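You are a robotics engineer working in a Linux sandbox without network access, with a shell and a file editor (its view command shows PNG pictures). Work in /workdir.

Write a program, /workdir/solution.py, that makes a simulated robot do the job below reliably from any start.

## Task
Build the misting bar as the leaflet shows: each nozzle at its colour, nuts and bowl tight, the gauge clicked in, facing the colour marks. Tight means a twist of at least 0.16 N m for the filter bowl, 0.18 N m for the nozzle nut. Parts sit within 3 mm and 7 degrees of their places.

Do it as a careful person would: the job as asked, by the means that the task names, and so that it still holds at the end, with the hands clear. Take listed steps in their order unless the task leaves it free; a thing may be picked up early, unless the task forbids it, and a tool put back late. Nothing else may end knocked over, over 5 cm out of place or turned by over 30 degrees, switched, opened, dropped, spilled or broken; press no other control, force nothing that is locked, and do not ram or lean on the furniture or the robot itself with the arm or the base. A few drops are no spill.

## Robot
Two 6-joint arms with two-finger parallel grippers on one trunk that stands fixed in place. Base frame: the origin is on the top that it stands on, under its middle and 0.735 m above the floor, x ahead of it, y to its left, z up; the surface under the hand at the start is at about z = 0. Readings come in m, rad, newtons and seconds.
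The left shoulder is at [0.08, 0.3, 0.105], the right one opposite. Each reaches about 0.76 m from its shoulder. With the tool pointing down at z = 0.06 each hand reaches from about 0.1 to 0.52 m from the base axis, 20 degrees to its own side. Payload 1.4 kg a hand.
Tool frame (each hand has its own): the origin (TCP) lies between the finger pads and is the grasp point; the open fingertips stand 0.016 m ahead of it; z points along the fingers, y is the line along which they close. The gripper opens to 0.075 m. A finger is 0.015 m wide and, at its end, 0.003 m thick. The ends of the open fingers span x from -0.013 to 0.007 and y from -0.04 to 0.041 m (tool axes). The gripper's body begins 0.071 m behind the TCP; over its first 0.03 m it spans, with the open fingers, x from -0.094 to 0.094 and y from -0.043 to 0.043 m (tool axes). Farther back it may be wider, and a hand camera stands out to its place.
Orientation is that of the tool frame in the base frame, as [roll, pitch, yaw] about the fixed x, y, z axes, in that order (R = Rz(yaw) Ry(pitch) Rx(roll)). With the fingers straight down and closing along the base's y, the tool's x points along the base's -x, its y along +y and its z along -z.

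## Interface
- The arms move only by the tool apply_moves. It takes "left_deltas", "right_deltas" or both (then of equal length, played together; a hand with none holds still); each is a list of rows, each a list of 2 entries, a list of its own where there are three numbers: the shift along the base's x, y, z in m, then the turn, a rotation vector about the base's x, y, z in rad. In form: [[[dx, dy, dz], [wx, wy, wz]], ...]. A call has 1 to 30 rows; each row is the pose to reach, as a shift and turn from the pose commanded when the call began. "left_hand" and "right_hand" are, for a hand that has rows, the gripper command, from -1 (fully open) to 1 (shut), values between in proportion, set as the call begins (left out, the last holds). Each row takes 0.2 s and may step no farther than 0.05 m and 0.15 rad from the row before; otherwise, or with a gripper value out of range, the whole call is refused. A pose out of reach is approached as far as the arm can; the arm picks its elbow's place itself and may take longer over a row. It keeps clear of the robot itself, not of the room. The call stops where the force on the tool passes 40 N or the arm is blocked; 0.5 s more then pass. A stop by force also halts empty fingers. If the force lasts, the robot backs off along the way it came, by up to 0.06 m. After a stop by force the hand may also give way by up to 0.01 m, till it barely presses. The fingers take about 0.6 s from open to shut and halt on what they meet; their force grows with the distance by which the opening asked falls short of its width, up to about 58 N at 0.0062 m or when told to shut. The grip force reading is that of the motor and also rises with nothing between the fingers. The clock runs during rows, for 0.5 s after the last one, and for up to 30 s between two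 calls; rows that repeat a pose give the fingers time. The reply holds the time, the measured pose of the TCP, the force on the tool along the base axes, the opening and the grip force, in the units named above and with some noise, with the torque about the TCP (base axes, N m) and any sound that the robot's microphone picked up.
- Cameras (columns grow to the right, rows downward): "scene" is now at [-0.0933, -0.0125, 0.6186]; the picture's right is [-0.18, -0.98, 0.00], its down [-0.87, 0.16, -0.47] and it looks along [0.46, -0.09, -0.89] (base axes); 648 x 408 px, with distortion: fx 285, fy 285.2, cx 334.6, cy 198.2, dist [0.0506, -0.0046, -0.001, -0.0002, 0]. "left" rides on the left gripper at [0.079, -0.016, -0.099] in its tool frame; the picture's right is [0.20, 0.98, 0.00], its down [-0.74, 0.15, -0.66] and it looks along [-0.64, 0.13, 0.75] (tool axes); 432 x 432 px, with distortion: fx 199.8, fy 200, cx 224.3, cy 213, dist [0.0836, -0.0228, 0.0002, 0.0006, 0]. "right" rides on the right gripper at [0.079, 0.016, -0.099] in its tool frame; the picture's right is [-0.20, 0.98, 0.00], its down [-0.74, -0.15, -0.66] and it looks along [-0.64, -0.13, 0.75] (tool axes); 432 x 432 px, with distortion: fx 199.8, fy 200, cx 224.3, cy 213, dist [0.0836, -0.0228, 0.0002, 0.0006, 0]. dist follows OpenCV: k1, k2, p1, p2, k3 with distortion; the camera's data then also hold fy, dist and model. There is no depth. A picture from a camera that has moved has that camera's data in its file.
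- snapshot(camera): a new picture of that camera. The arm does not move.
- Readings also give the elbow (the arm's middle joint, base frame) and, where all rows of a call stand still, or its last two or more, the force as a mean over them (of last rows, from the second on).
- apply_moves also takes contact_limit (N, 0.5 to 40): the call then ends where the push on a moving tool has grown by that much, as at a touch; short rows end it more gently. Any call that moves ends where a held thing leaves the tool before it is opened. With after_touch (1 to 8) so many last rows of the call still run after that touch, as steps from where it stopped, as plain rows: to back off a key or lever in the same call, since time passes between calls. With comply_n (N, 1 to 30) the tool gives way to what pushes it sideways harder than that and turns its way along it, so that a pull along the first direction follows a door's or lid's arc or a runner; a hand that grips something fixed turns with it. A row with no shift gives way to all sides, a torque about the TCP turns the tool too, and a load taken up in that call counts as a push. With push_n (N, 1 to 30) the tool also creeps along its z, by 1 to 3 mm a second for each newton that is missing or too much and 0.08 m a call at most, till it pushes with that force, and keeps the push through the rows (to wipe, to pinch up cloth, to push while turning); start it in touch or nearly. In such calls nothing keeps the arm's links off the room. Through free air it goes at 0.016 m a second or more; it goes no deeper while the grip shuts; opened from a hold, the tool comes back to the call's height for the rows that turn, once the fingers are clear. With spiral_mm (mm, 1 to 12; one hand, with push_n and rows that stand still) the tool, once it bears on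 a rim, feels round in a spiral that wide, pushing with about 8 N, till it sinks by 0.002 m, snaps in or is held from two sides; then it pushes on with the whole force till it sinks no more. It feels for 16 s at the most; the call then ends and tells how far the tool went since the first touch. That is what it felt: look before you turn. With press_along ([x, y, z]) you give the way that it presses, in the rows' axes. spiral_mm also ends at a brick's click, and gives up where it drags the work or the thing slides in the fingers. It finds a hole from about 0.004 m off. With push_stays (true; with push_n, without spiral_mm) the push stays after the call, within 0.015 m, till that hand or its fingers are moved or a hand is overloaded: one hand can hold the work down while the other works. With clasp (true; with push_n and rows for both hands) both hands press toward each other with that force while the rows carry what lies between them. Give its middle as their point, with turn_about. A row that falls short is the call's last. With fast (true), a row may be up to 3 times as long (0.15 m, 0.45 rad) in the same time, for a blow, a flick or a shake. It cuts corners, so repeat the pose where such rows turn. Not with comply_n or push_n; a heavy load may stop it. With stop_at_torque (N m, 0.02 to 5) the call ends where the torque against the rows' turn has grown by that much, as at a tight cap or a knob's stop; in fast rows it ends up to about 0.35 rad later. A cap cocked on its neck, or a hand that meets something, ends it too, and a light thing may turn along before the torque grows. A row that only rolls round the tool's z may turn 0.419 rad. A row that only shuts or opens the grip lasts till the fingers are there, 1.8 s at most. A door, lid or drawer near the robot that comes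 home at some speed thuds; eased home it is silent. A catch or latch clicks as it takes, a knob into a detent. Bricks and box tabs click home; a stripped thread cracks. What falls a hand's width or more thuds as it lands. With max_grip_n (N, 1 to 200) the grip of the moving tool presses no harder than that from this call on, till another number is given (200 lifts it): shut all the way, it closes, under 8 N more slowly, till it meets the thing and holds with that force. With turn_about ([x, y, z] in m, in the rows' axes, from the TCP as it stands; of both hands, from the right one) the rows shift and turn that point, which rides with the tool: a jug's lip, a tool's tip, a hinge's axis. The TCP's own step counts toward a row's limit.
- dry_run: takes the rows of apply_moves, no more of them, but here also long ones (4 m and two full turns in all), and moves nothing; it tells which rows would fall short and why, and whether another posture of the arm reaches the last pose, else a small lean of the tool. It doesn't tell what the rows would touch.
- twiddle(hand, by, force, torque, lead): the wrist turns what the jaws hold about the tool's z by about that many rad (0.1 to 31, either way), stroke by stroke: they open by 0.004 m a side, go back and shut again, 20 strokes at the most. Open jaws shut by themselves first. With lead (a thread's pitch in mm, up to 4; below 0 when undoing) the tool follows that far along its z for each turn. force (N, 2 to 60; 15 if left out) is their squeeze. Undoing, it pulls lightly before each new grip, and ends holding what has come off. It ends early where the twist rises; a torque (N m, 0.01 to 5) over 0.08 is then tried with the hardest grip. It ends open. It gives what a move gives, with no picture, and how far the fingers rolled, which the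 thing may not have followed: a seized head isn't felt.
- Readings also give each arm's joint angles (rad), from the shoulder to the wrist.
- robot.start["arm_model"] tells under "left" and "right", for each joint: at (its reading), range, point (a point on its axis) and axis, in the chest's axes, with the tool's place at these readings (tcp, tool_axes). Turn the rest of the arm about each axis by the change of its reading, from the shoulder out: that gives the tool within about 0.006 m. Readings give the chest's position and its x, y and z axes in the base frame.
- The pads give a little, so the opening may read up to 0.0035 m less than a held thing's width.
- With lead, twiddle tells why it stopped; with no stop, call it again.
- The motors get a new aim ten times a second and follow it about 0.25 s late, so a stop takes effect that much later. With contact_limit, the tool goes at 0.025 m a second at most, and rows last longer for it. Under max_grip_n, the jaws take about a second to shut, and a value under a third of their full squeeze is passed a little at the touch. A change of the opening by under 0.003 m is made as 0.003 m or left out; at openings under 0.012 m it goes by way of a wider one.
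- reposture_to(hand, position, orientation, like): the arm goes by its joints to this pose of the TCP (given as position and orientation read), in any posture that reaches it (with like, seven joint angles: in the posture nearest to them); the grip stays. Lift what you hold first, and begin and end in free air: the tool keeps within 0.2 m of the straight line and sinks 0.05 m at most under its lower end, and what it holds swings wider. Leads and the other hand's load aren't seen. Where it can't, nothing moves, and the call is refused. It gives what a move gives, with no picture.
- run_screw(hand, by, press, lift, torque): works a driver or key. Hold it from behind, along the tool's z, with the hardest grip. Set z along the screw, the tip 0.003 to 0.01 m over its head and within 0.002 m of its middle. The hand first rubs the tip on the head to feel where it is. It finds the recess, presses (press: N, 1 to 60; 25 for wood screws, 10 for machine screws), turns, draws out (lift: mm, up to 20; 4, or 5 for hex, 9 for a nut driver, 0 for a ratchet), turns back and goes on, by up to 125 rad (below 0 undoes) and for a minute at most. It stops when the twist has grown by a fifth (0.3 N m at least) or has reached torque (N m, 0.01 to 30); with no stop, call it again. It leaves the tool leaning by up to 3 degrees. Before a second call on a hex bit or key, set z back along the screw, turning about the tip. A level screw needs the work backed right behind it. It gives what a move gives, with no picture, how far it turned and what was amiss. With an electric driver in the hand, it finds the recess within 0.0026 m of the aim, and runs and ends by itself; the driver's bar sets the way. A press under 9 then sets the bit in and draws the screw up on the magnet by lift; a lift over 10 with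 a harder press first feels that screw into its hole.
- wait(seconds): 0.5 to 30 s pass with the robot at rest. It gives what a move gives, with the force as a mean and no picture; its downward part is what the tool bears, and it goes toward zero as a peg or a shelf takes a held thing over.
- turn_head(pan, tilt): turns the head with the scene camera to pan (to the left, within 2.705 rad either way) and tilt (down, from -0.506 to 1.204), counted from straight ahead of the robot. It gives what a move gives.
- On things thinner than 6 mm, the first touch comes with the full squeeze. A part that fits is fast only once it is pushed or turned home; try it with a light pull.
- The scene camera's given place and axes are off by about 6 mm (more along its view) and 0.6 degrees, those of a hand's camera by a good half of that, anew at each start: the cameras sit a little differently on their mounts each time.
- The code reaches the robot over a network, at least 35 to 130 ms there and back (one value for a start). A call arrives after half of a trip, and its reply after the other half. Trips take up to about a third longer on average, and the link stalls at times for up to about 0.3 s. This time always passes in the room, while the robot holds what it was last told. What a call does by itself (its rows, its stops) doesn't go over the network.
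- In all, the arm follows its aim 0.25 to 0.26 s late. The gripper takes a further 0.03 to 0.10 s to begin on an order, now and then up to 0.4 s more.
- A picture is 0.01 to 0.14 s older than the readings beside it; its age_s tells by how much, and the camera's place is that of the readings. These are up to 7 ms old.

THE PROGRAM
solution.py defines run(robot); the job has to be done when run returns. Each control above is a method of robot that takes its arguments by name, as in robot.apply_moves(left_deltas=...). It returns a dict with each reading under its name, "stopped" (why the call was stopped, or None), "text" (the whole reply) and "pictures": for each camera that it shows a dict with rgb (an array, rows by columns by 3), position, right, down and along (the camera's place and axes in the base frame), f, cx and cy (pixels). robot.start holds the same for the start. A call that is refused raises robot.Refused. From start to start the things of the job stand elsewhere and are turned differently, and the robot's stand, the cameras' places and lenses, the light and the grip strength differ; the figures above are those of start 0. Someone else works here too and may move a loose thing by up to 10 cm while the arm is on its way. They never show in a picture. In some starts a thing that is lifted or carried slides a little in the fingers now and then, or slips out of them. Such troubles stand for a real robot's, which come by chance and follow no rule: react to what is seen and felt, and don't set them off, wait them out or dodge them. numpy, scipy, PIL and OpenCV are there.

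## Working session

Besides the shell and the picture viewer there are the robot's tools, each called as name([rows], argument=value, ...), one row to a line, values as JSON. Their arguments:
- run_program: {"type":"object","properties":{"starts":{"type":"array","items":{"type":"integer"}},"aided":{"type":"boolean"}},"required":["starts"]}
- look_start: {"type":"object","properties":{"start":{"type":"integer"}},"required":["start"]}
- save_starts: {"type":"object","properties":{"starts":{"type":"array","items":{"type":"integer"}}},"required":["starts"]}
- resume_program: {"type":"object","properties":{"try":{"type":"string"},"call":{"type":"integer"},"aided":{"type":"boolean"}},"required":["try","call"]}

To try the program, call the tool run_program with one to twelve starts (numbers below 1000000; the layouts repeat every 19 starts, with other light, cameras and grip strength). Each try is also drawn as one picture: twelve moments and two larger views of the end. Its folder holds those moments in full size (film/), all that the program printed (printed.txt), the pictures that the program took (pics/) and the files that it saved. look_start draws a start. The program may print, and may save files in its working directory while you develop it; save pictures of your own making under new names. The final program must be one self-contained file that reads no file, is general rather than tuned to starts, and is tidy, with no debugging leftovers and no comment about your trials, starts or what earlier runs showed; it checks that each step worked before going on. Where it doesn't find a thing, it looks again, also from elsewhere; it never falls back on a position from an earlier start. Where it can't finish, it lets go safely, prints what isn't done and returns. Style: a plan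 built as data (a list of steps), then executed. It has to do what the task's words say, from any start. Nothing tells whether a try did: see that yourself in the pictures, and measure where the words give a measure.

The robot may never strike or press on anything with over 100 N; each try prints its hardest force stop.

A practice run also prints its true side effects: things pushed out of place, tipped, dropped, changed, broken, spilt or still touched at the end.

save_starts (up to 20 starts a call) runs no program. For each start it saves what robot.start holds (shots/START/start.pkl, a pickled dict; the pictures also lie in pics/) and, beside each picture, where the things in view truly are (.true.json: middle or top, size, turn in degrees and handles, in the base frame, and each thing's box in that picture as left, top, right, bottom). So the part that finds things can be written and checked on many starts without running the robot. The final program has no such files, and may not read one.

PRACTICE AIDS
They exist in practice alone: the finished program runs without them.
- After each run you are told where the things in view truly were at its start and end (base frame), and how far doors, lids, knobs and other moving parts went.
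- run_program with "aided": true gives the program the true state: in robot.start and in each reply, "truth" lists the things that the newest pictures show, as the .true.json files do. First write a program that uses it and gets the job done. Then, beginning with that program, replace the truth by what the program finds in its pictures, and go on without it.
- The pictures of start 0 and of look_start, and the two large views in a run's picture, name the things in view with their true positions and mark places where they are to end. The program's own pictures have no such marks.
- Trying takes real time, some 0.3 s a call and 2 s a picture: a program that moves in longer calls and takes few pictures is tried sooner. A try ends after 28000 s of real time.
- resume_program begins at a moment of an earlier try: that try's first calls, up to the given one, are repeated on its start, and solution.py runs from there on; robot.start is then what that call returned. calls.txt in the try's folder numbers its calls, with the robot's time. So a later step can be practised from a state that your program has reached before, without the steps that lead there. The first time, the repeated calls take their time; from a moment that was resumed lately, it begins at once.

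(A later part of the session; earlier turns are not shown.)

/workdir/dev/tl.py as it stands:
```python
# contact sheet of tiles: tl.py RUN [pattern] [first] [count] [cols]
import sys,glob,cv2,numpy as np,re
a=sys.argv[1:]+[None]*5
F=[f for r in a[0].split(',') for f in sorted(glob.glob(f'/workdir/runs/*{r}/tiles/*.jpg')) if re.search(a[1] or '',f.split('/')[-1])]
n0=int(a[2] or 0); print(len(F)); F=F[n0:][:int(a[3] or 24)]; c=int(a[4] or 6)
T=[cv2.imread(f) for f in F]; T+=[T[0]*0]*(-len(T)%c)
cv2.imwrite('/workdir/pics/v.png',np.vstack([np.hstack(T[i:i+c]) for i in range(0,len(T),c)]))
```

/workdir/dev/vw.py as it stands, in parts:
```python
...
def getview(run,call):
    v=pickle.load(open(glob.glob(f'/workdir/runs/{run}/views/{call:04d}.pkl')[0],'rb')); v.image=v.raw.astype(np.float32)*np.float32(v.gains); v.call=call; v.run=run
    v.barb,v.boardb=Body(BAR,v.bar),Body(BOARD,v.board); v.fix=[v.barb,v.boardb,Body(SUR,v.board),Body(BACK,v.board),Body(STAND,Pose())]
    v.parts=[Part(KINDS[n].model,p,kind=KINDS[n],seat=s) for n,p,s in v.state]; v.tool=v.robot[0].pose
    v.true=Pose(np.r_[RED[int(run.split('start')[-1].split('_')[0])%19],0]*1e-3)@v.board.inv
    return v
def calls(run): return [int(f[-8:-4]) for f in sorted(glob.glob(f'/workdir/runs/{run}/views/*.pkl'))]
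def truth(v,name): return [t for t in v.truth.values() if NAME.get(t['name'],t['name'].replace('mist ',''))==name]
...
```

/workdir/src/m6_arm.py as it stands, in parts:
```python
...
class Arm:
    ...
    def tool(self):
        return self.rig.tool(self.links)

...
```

```bash
cd /workdir; grep -E "stroke|  at |!!!|inspect|<apply" runs/013_start7/log.txt | cut -c1-150 | sed 's/stopped in row//' | tail -52
```

```text
[113 249s c56] inspect 0.72 [ 0.8 -0.9  0.1] screen [376.2  20.   95.1] tip 2 | err [2.2 0.  0.1] tilt 0 yaw -85.0 true [374.  20.  95.]
[146 298s c61] inspect 0.55 [ 0.4 -0.2  0.5] bowl [376.5  20.4 105.5] tip 1 | err [ 1.5  0.4 -1.5] tilt 0 yaw -94.0 true [375.  20. 107.]
[146 298s c61] stroke left 205 tilt 5
[149 307s c61]   at [ 0.8  1.1 -0.2]
[151 310s c61]   <apply_moves>  4 (left hand): the torque grew by the amount asked 
[151 310s c61]   stroke 0 20 0.0433 0.0429 turned 12 [ 2.1  0.4 -1.5] [ 5.4 -3.5  5.7] [-0.15 -0.05 -0.07]  4 (left hand): the torque gr
[157 319s c62]   at [-2.9  1.6  0.3]
[161 332s c62]   stroke 0 32.0 0.0429 0.0429 turned 43 [-0.7  1.1 -0.4] [ 3.1 -1.3  2.6] [0.01 0.07 0.12] None
[166 342s c62]   at [ 1.9 -0.1  2.7]
[169 357s c62]   <apply_moves>  30 (left hand): the torque grew by the amount asked 
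[169 357s c62]   stroke 0 20 0.0429 0.0426 turned 200 [ 0.1 -0.   0.3] [-1.8  0.2  0.1] [-0.24 -0.14 -0.01]  30 (left hand): the torque 
[175 368s c62]   at [-2.6  2.1  1.3]
[179 380s c62]   stroke 0 32.0 0.0426 0.0422 turned 45 [-0.2 -0.2 -2.8] [ 6.1 -5.7  6.2] [0.06 0.1  0.14] None
[184 389s c63]   at [-2.3  2.7 -3.9]
[188 396s c63]   <apply_moves>  3 (left hand): the torque grew by the amount asked 
[188 396s c63]   stroke 0 20 0.0433 0.0433 turned 4 [ 1.   0.2 -4.2] [ 3.7 -4.   4.4] [-0.1  -0.15 -0.08]  3 (left hand): the torque gre
[194 406s c63]   at [-3.1  0.6  0.1]
[198 418s c63]   stroke 0 32.0 0.0429 0.0429 turned 44 [-0.3  0.5 -0.9] [ 6.9 -5.5  7.1] [-0.01  0.05  0.11] None
[203 428s c63]   at [-0.7  3.2 -1.4]
[206 434s c63]   <apply_moves>  3 (left hand): the torque grew by the amount asked 
[206 434s c63]   stroke 0 20 0.0426 0.0426 turned 4 [ 1.4  0.1 -1.5] [ 2.5 -0.9  1.8] [-0.18 -0.26 -0.07]  3 (left hand): the torque gre
[212 443s c64]   at [-1.7  0.3 -2.9]
[215 452s c64]   stroke 0 32.0 0.0422 0.0418 turned 44 [-1.1  2.6 -4. ] [ 5.4 -5.5  5.7] [ 0.03 -0.04  0.13] None
[217 454s c64] !!! the bowl does not come tight
[218 456s c64] stroke left 205 tilt 5
[221 463s c64]   at [ 3.  -1.5  1.4]
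[224 478s c64]   stroke 0 20 0.0429 0.0426 turned 200 [-1.  -0.2 -1.2] [ 3.9 -2.7  2.5] [-0.22 -0.15  0.11] None
[226 486s c64]   at [-2.2  3.  -5.5]
[230 492s c64]   <apply_moves>  3 (left hand): the torque grew by the amount asked 
[230 492s c64]   stroke 1 20 0.0429 0.0429 turned 5 [ 1.9  0.9 -5.9] [ 4.7 -3.3  4.1] [-0.26 -0.26 -0.09]  3 (left hand): the torque gre
[236 502s c64]   at [-0.4  0.5  1. ]
[239 512s c64]   stroke 0 32.0 0.0426 0.0426 turned 44 [0.2 0.9 0.3] [ 6.5 -5.   7.8] [-0.05  0.07  0.09] None
[244 522s c65]   at [ 3.1  0.8 -0.1]
[247 537s c65]   stroke 0 20 0.0426 0.0414 turned 200 [-1.3 -0.7 -1.5] [ 5.  -2.9  4.8] [-0.19 -0.11  0.11] None
[249 544s c65]   at [-2.7  2.1 -6.2]
[253 551s c65]   <apply_moves>  4 (left hand): the torque grew by the amount asked 
[253 551s c65]   stroke 1 20 0.0433 0.0433 turned 6 [ 2.1  1.1 -6.9] [ 4.7 -3.7  4.9] [-0.15 -0.08 -0.1 ]  4 (left hand): the torque gre
[259 561s c65]   at [-4.1  1.9 -0.7]
[263 573s c65]   stroke 0 32.0 0.0429 0.0429 turned 44 [-0.2  0.8 -1.2] [1.1 0.1 2.2] [-0.08 -0.03  0.1 ] None
[268 583s c65]   at [ 3.1 -2.1  4. ]
[272 597s c65]   <apply_moves>  27 (left hand): the torque grew by the amount asked 
[272 597s c65]   stroke 0 20 0.0426 0.0422 turned 184 [-0.2  0.  -0.3] [-4.3  5.6 -0.4] [ 0.17  0.25 -0.33]  27 (left hand): the torque 
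[278 607s c66]   at [ 1.3 -1.6  4.6]
[282 614s c66]   <apply_moves>  6 (left hand): the torque grew by the amount asked 
[282 614s c66]   stroke 0 32.0 0.0418 0.0418 turned 4 [0.1 0.1 2.2] [ 1.8 -1.   1.7] [-0.05 -0.04 -0.11]  6 (left hand): the torque grew
[288 622s c67] inspect 0.52 [-0.8 -0.1  0.2] bowl [375.9  20.1  98.2] tip 1 | err [ 0.9  0.1 -0.8] tilt 0 yaw -90.0 true [375.  20.  99.]
```

```bash
cd /workdir; grep -vE "cal |sight|found|missing|rig |bar " runs/013_start3/log.txt | cut -c1-165 | sed -n '3,52p'
```

```text
[83 224s c63] --- leg left tilt 15 style 1 (0, 0) total 0.3 [ 0.5  -0.29  2.41  0.83  1.71  0.5 ] goal
[85 228s c64] recheck 1.64 strainer [233.3 205.7  19.5] tip 1 | err [ 1.3 -0.3 -0.5] tilt 0 yaw -15.0 true [232. 206.  20.]
[87 231s c64] last 0.74 strainer [232.9 205.   19.4] tip 0 | err [ 0.9 -1.  -0.6] tilt 0 yaw -15.0 true [232. 206.  20.]
[89 237s c64]    trim [ 3.2 -3.3] [3, 4] [ 1.  -0.5] [3] [ 0.9 -0.4]
[90 238s c64] pick at [-1.3  0.6 -0.8] [ 0.7  1.7 -0.3]
[91 240s c64] gripped 0.0164 0.0178
[93 241s c65] held 0.55 [-0.7  0.2 -0. ] [ 0.  -0.8 -0. ] strainer [233.5 206.4  49.3] tip 2 | err [ 1.5  0.4 -0.7] tilt 2 yaw -16.0 true [232. 206.  50.]
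[95 245s c65]    doubt hold 0.39 0.6
[95 245s c65] held 0.39 [ 1.  -0.  -0.1] [-0.   2.3 -0. ] strainer [324.7  43.4 103. ] tip 1 | err [ 2.7 -0.6 -2. ] tilt 0 yaw -99.0 true [322.  44. 105.]
[95 245s c65]   over [-1.7  2.2 -0. ] turn 2.4 lean 0 tool 13
[98 248s c65]    doubt hold 0.31 0.2
[98 248s c66] held 0.45 [ 4.9  0.3 -1.4] [-0.3  0.6  0.2] strainer [324.3  48.8  94. ] tip 3 | err [ 2.3  4.8 -2. ] tilt 2 yaw -99.0 true [322.  44.  96.]
[98 248s c67]   line up [ 2.3 -7. ] 4.9 tip 2.5
[101 259s c67]    trim [ 2.3 -7. ] [3, 4] [ 2.  -1.8] [3, 5] [ 0.9 -0.6] [3, 5] [ 0.5 -0.5]
[102 259s c67]    doubt hold 0.30 0.6
[102 259s c68] held 0.41 [ 7.1 -0.5 -0.9] [ 0.3 17.8 -0.5] strainer [325.3  46.4  92.7] tip 19 | err [ 0.3  8.4 -3.3] tilt 1 yaw -100.0 true [325.  38.  96.]
[102 259s c68]   line up [ 1.5 -7.5] 4.1 tip 18.7
[105 269s c68]    trim [ 1.5 -7.5] [3, 4] [ 1.3 -1.4] [3, 5] [ 1.2 -1.3] [3] [ 0.7 -0.7]
[106 269s c68]    doubt hold 0.26 0.1
[106 269s c69] held 0.26 [-0.1  0.  -0. ] [-0.  0.  0.] strainer [326.8  39.9  92.9] tip 17 | err [ 0.8  8.9 -4.1] tilt 2 yaw -100.0 true [326.  31.  97.]
[106 269s c69]   line up [ 0.5 -0.6] 4.6 tip 17.1
[108 273s c69]   tap 0 sunk 2.1 [-1.4  0.8 -2.1] bearing 3.2
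[109 273s c69]    doubt hold 0.36 0.2
[109 273s c70] held 0.49 [ 6.3 -0.1 -9.6] [ 0.  17.4 -0.1] strainer [325.2  45.7  92.2] tip 36 | err [-0.8 14.7  2.2] tilt 2 yaw -100.0 true [326.  31.  90.]
[109 273s c70]   touch [-2.4  9.1  5.2] [ 1.5 -4.3 -5.2]
[110 273s c70] held 0.47 [ 0.2 -0.1 -0.2] [ 0.   0.2 -0.1] strainer [325.2  45.8  92.3] tip 36 | err [-0.8 14.8  2.3] tilt 2 yaw -100.0 true [326.  31.  90.]
[110 273s c71]   line up [ 2.6 -9.5] 5.3 tip 35.8
[112 281s c71]    trim [ 2.6 -9.5] [3, 4] [0.4 0. ] [5] [ 0.1 -0.1] [ 0.1 -0.1]
[113 281s c71]    doubt hold 0.20 0.6
[113 281s c72] held 0.20 [-0.7  0.1  0.5] [-0.  -1.   0.1] strainer [328.4  36.5  92.1] tip 33 | err [-0.6 14.5  2.1] tilt 3 yaw -101.0 true [329.  22.  90.]
[113 281s c72]   line up [-0.6 -0.3] 5.3 tip 33.5
[117 288s c72]   tap 1 sunk 13.4 [ -1.5   1.5 -13.4] bearing 0.3
[118 288s c72] held 0.53 [0.2 0.1 0.8] [ 0.  -1.8  0. ] strainer [327.2  37.8  72.1] tip 34 | err [-0.8 14.8  2.1] tilt 3 yaw -101.0 true [328.  23.  70.]
[123 296s c73] inspect 0.24 [-0.3 -0.6 -1.9] strainer [325.6  41.3  71. ] tip 1 | err [-2.4 18.3  1. ] tilt 3 yaw -101.0 true [328.  23.  70.]
[123 296s c75] !!! the strainer is not in its place
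[123 296s c75] ===== strainer in the red port
[123 296s c76] --- leg left tilt 5 style 1 (0, 0) total 0.5 [ 0.09  0.2   1.95  0.96  1.5  -0.99] goal
[125 304s c76] recheck 1.46 strainer [350.9 299.1  19.2] tip 0 | err [-0.1  1.1 -0.8] tilt 0 yaw -176.0 true [351. 298.  20.]
[127 308s c78] last 0.73 strainer [350.9 299.6  19.3] tip 0 | err [-0.1  1.6 -0.7] tilt 0 yaw -176.0 true [351. 298.  20.]
[129 314s c78]    trim [ 2.7 -0. ] [3, 5] [ 1.3 -0. ] [3, 5] [-0.3 -0. ]
[131 316s c78] pick at [-0.2  0.1 -1. ] [-0.3  0.5 -0.6]
[132 318s c78] gripped 0.0164 0.0178
[134 319s c78]    doubt hold 0.34 1.4
[134 319s c79] held 0.34 [ 2.3 -0.3  0.3] [-0.   6.   0.1] strainer [352.2 299.4  47.5] tip 1 | err [ 0.2  1.4 -0.5] tilt 1 yaw -174.0 true [352. 298.  48.]
[136 323s c79]    doubt hold 0.41 0.9
[136 323s c80] held 0.41 [ 1.4 -0.1  0.3] [-0.   3.3  0. ] strainer [323.6  41.5 102.7] tip 2 | err [1.6 2.5 0.7] tilt 2 yaw 177.0 true [322.  39. 102.]
[136 323s c80]   over [-3.7 -0.1  0. ] turn 3.6 lean 0 tool 5
[138 326s c80]    doubt hold 0.32 0.3
[138 326s c81] held 0.32 [ 0.4 -0.  -0.2] [ 0.   0.4 -0. ] strainer [324.4  40.4  98.1] tip 1 | err [2.4 1.4 0.1] tilt 4 yaw 147.0 true [322.  39.  98.]
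[138 326s c81]   over [-1.9 -0.7  0. ] turn 0.2 lean 0 tool 8
```

```bash
cd /workdir; python3 dev/tl.py 013_start3 held 0 12 6 2>&1 | tail -1; cat dev/vw.py | cut -c1-260
```

```text
77
# saved views of a run
import os; os.environ['OMP_NUM_THREADS']='1'
import sys,glob,time,types; sys.path.insert(0,'/workdir/src')
from mb_job import *
KINDS={k.name:k for k in KIT}; BAR,BOARD,SUR,BACK,STAND=bar_model(),board_model(),surroundings_model(),backdrop_model(),stand_model()
def getview(run,call):
    v=pickle.load(open(glob.glob(f'/workdir/runs/{run}/views/{call:04d}.pkl')[0],'rb')); v.image=v.raw.astype(np.float32)*np.float32(v.gains); v.call=call; v.run=run
    v.barb,v.boardb=Body(BAR,v.bar),Body(BOARD,v.board); v.fix=[v.barb,v.boardb,Body(SUR,v.board),Body(BACK,v.board),Body(STAND,Pose())]
    v.parts=[Part(KINDS[n].model,p,kind=KINDS[n],seat=s) for n,p,s in v.state]; v.tool=v.robot[0].pose
    v.true=Pose(np.r_[RED[int(run.split('start')[-1].split('_')[0])%19],0]*1e-3)@v.board.inv
    return v
def calls(run): return [int(f[-8:-4]) for f in sorted(glob.glob(f'/workdir/runs/{run}/views/*.pkl'))]
def truth(v,name): return [t for t in v.truth.values() if NAME.get(t['name'],t['name'].replace('mist ',''))==name]
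def sheet(T,c=6,out='v'):
    T=T+[T[0]*0]*(-len(T)%c); cv2.imwrite(f'/workdir/pics/{out}.png',np.vstack([np.hstack(T[i:i+c]) for i in range(0,len(T),c)])[:,:,::-1])
def tile(v,bodies,label,centre=None,radius=.04,size=256):
    crop=(216,216,216) if centre is None else (*v.pixel(centre),min(radius*v.focal[0]/max((centre-v.pose.p)@v.pose.axis,.05),216))
    im=draw(v,[(v.pixel(b.pose(v.outline(b,list(bodies),3.).points)),c) for b,c in zip(bodies,[(255,0,255)]+[(0,255,255)]*20)],crop,size)[::-1,::-1].copy()
    for col,w in (((0,0,0),3),((255,255,0),1)): cv2.putText(im,label,(3,13),0,.42,col,w,cv2.LINE_AA)
    return im
```

View /workdir/pics/v.png

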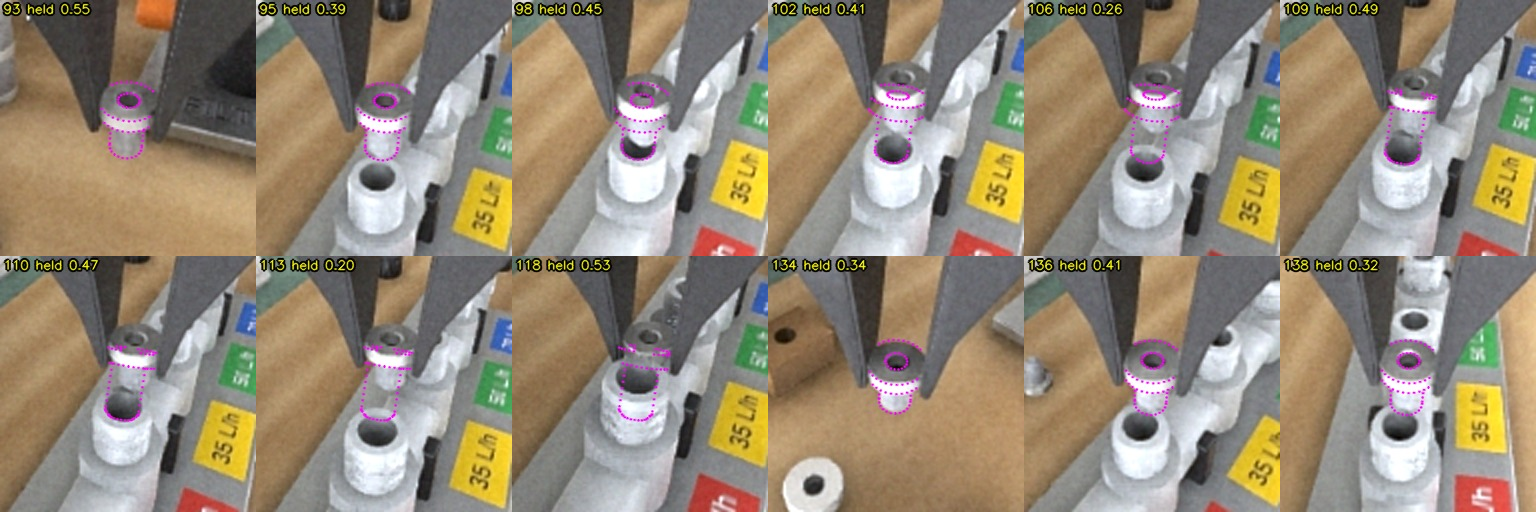

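```bash
cd /workdir; cat > dev/hs.py <<'E'
# sequences of views with a held part: true centre in the tool frame
import sys; sys.path.insert(0,'/workdir/dev'); from vw import *
def sequences(runs):
    for run in runs:
        cur=[]
        for c in calls(run)+[None]:
            v=getview(run,c) if c else None
            if cur and (v is None or not v.held or v.held[0]!=cur[0].held[0]): yield cur; cur=[]
            if v is not None and v.held:
                v.kind=KINDS[v.held[0]]; T=truth(v,v.kind.name); P=[v.tool.inv(v.true.inv(np.array(t['centre']))) for t in T]
                i=int(np.argmin([norm(p) for p in P])) if P else None
                v.tc=P[i] if P and norm(P[i])<.05 else None; v.tt=T[i]['tilt'] if P else None; cur.append(v)
def allruns(pat): return sorted(os.path.basename(d) for p in pat.split(',') for d in glob.glob(f'/workdir/runs/{p}_start*'))
if __name__=='__main__':
    for seq in sequences(allruns(sys.argv[1])):
        s=[v for v in seq if v.tc is not None]
        if len(s)<2: continue
        C=np.array([v.tc for v in s]); d=norm(np.diff(C,axis=0),axis=1); i=d.argmax()
        if d.max()>.003: print(s[0].run,s[0].kind.name,s[i].call,'->',s[i+1].call,mm(C[i+1]-C[i]),'n',len(s),'tilts',[v.tt for v in s[max(i-1,0):i+3]])
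E
python3 dev/hs.py 012,013; grep -B3 -A3 "left the tool" runs/013_*/log.txt | cut -c6-190
```

```text
012_start0 gauge 96 -> 98 [-1.4  0.4 -4.6] n 14 tilts [1, 1, 1, 0]
012_start0 nut 526 -> 529 [1.1 0.5 3. ] n 41 tilts [3, 2, 1]
012_start1 gauge 70 -> 72 [ 2.  -0.6  2.9] n 2 tilts [89, 94]
012_start1 gauge 146 -> 148 [-0.5  2.  -3.2] n 48 tilts [90, 6, 5]
012_start1 gauge 350 -> 352 [-0.6  1.4 -4. ] n 46 tilts [90, 3, 2]
013_start1 strainer 105 -> 107 [-0.4  0.  -5.2] n 7 tilts [14, 15, 15]
013_start1 strainer 172 -> 174 [ 0.8 -3.2  1.5] n 2 tilts [76, 73]
013_start1 strainer 190 -> 192 [ 1.9 -1.2 -3.2] n 5 tilts [76, 5, 3]
013_start1 gauge 218 -> 220 [ 0.5 -0.9  4.1] n 2 tilts [89, 94]
013_start1 gauge 236 -> 238 [ 7.6 -0.6 -1.1] n 7 tilts [90, 1, 1]
013_start11 gauge 177 -> 179 [ 2.7 -1.7  3.9] n 2 tilts [89, 94]
013_start17 screen 76 -> 78 [-4.8  2.8 -1.6] n 2 tilts [90, 170]
013_start2 strainer 130 -> 132 [-0.3  1.7 -2.9] n 7 tilts [3, 2, 3]
013_start2 strainer 435 -> 441 [-10.6   0.3  -8.7] n 8 tilts [21, 34, 109, 128]
013_start2 green nozzle 520 -> 522 [ 3.1 -1.  -4. ] n 2 tilts [98, 98]
013_start2 green nozzle 583 -> 585 [-2.   0.7  2.6] n 2 tilts [99, 96]
013_start2 green nozzle 646 -> 648 [ 3.8  0.5 -3.4] n 2 tilts [99, 99]
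013_start2 green nozzle 707 -> 709 [-1.5  0.9  3.3] n 2 tilts [99, 96]
013_start3 strainer 231 -> 233 [ 0.1 -0.5  3.7] n 2 tilts [2, 37]
013_start3 strainer 280 -> 282 [-2.6  0.8 -1.6] n 41 tilts [77, 3, 3]
013_start3 strainer 476 -> 478 [ 1.8 -1.1 -2.4] n 6 tilts [77, 2, 1]
013_start4 screen 69 -> 71 [ 0.7  0.7 -3.2] n 7 tilts [6, 3, 2]
013_start4 bowl 105 -> 107 [ 3.2 -0.9  0.5] n 2 tilts [93, 21]
013_start4 bowl 149 -> 151 [ 0.8 -1.8 -3.1] n 6 tilts [0, 11, 9]
013_start9 strainer 182 -> 184 [-0.9  1.2 -3.9] n 6 tilts [0, 1, 1]
013_start9 gauge 213 -> 215 [-1.9  2.1  4.4] n 4 tilts [90, 3, 3]
013_start9 gauge 233 -> 235 [ 1.7  0.4 -3.5] n 5 tilts [5, 3, 3]
013_start2/log.txt-[479 894s c92] last 0.88 green nozzle [169.4   9.2  17.7] tip 98 | err [ 1.4 -0.8  0.7] tilt 99 yaw -1.0 true [168.  10.  17.]
013_start2/log.txt-[480 897s c92]    trim [ 2.9 -3.1] [3, 4] [ 0.2 -0.2] [ 0.2 -0.2]
013_start2/log.txt-[482 899s c92] pick at [-0.1 -0.1  0.6] [-0.3 -0.6 -0.2]
013_start2/log.txt:[483 901s c92]   <apply_moves> stopped in row 4 (left hand): the held thing left the tool 
013_start2/log.txt-[483 901s c92] gripped 0.0107 0.0117
013_start2/log.txt-[485 902s c92] held 0.71 [ 0.4  0.2 -0.5] [ 0.  -1.6  0.2] green nozzle [168.4   8.3  48.2] tip 101 | err [ 0.4 -0.7  1.2] tilt 100 yaw -4.0 true [168.   9.  47.]
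013_start2/log.txt-[488 909s c93] held 0.71 [ 0.8 -0.1  0.8] [ 0.   2.3 -0. ] green nozzle [196.4 153.7  56.2] tip 12 | err [ 1.4 -0.3  1.2] tilt 13 yaw 15.0 true [195. 154.  55.]
```

```bash
cd /workdir && ls && wc -l src/*.py
```

```text
dev
mont.py
old
pics
runs
shots
solution.py
src
start0
    71 src/devtrace.py
   146 src/m1_geometry.py
   356 src/m2_vision.py
   143 src/m3_models.py
    77 src/m4_rig.py
   302 src/m5_find.py
   195 src/m6_arm.py
   297 src/m7_plan.py
   257 src/m8_bench.py
   202 src/m9_scout.py
   368 src/ma_hands.py
   168 src/mb_job.py
  2582 total
```

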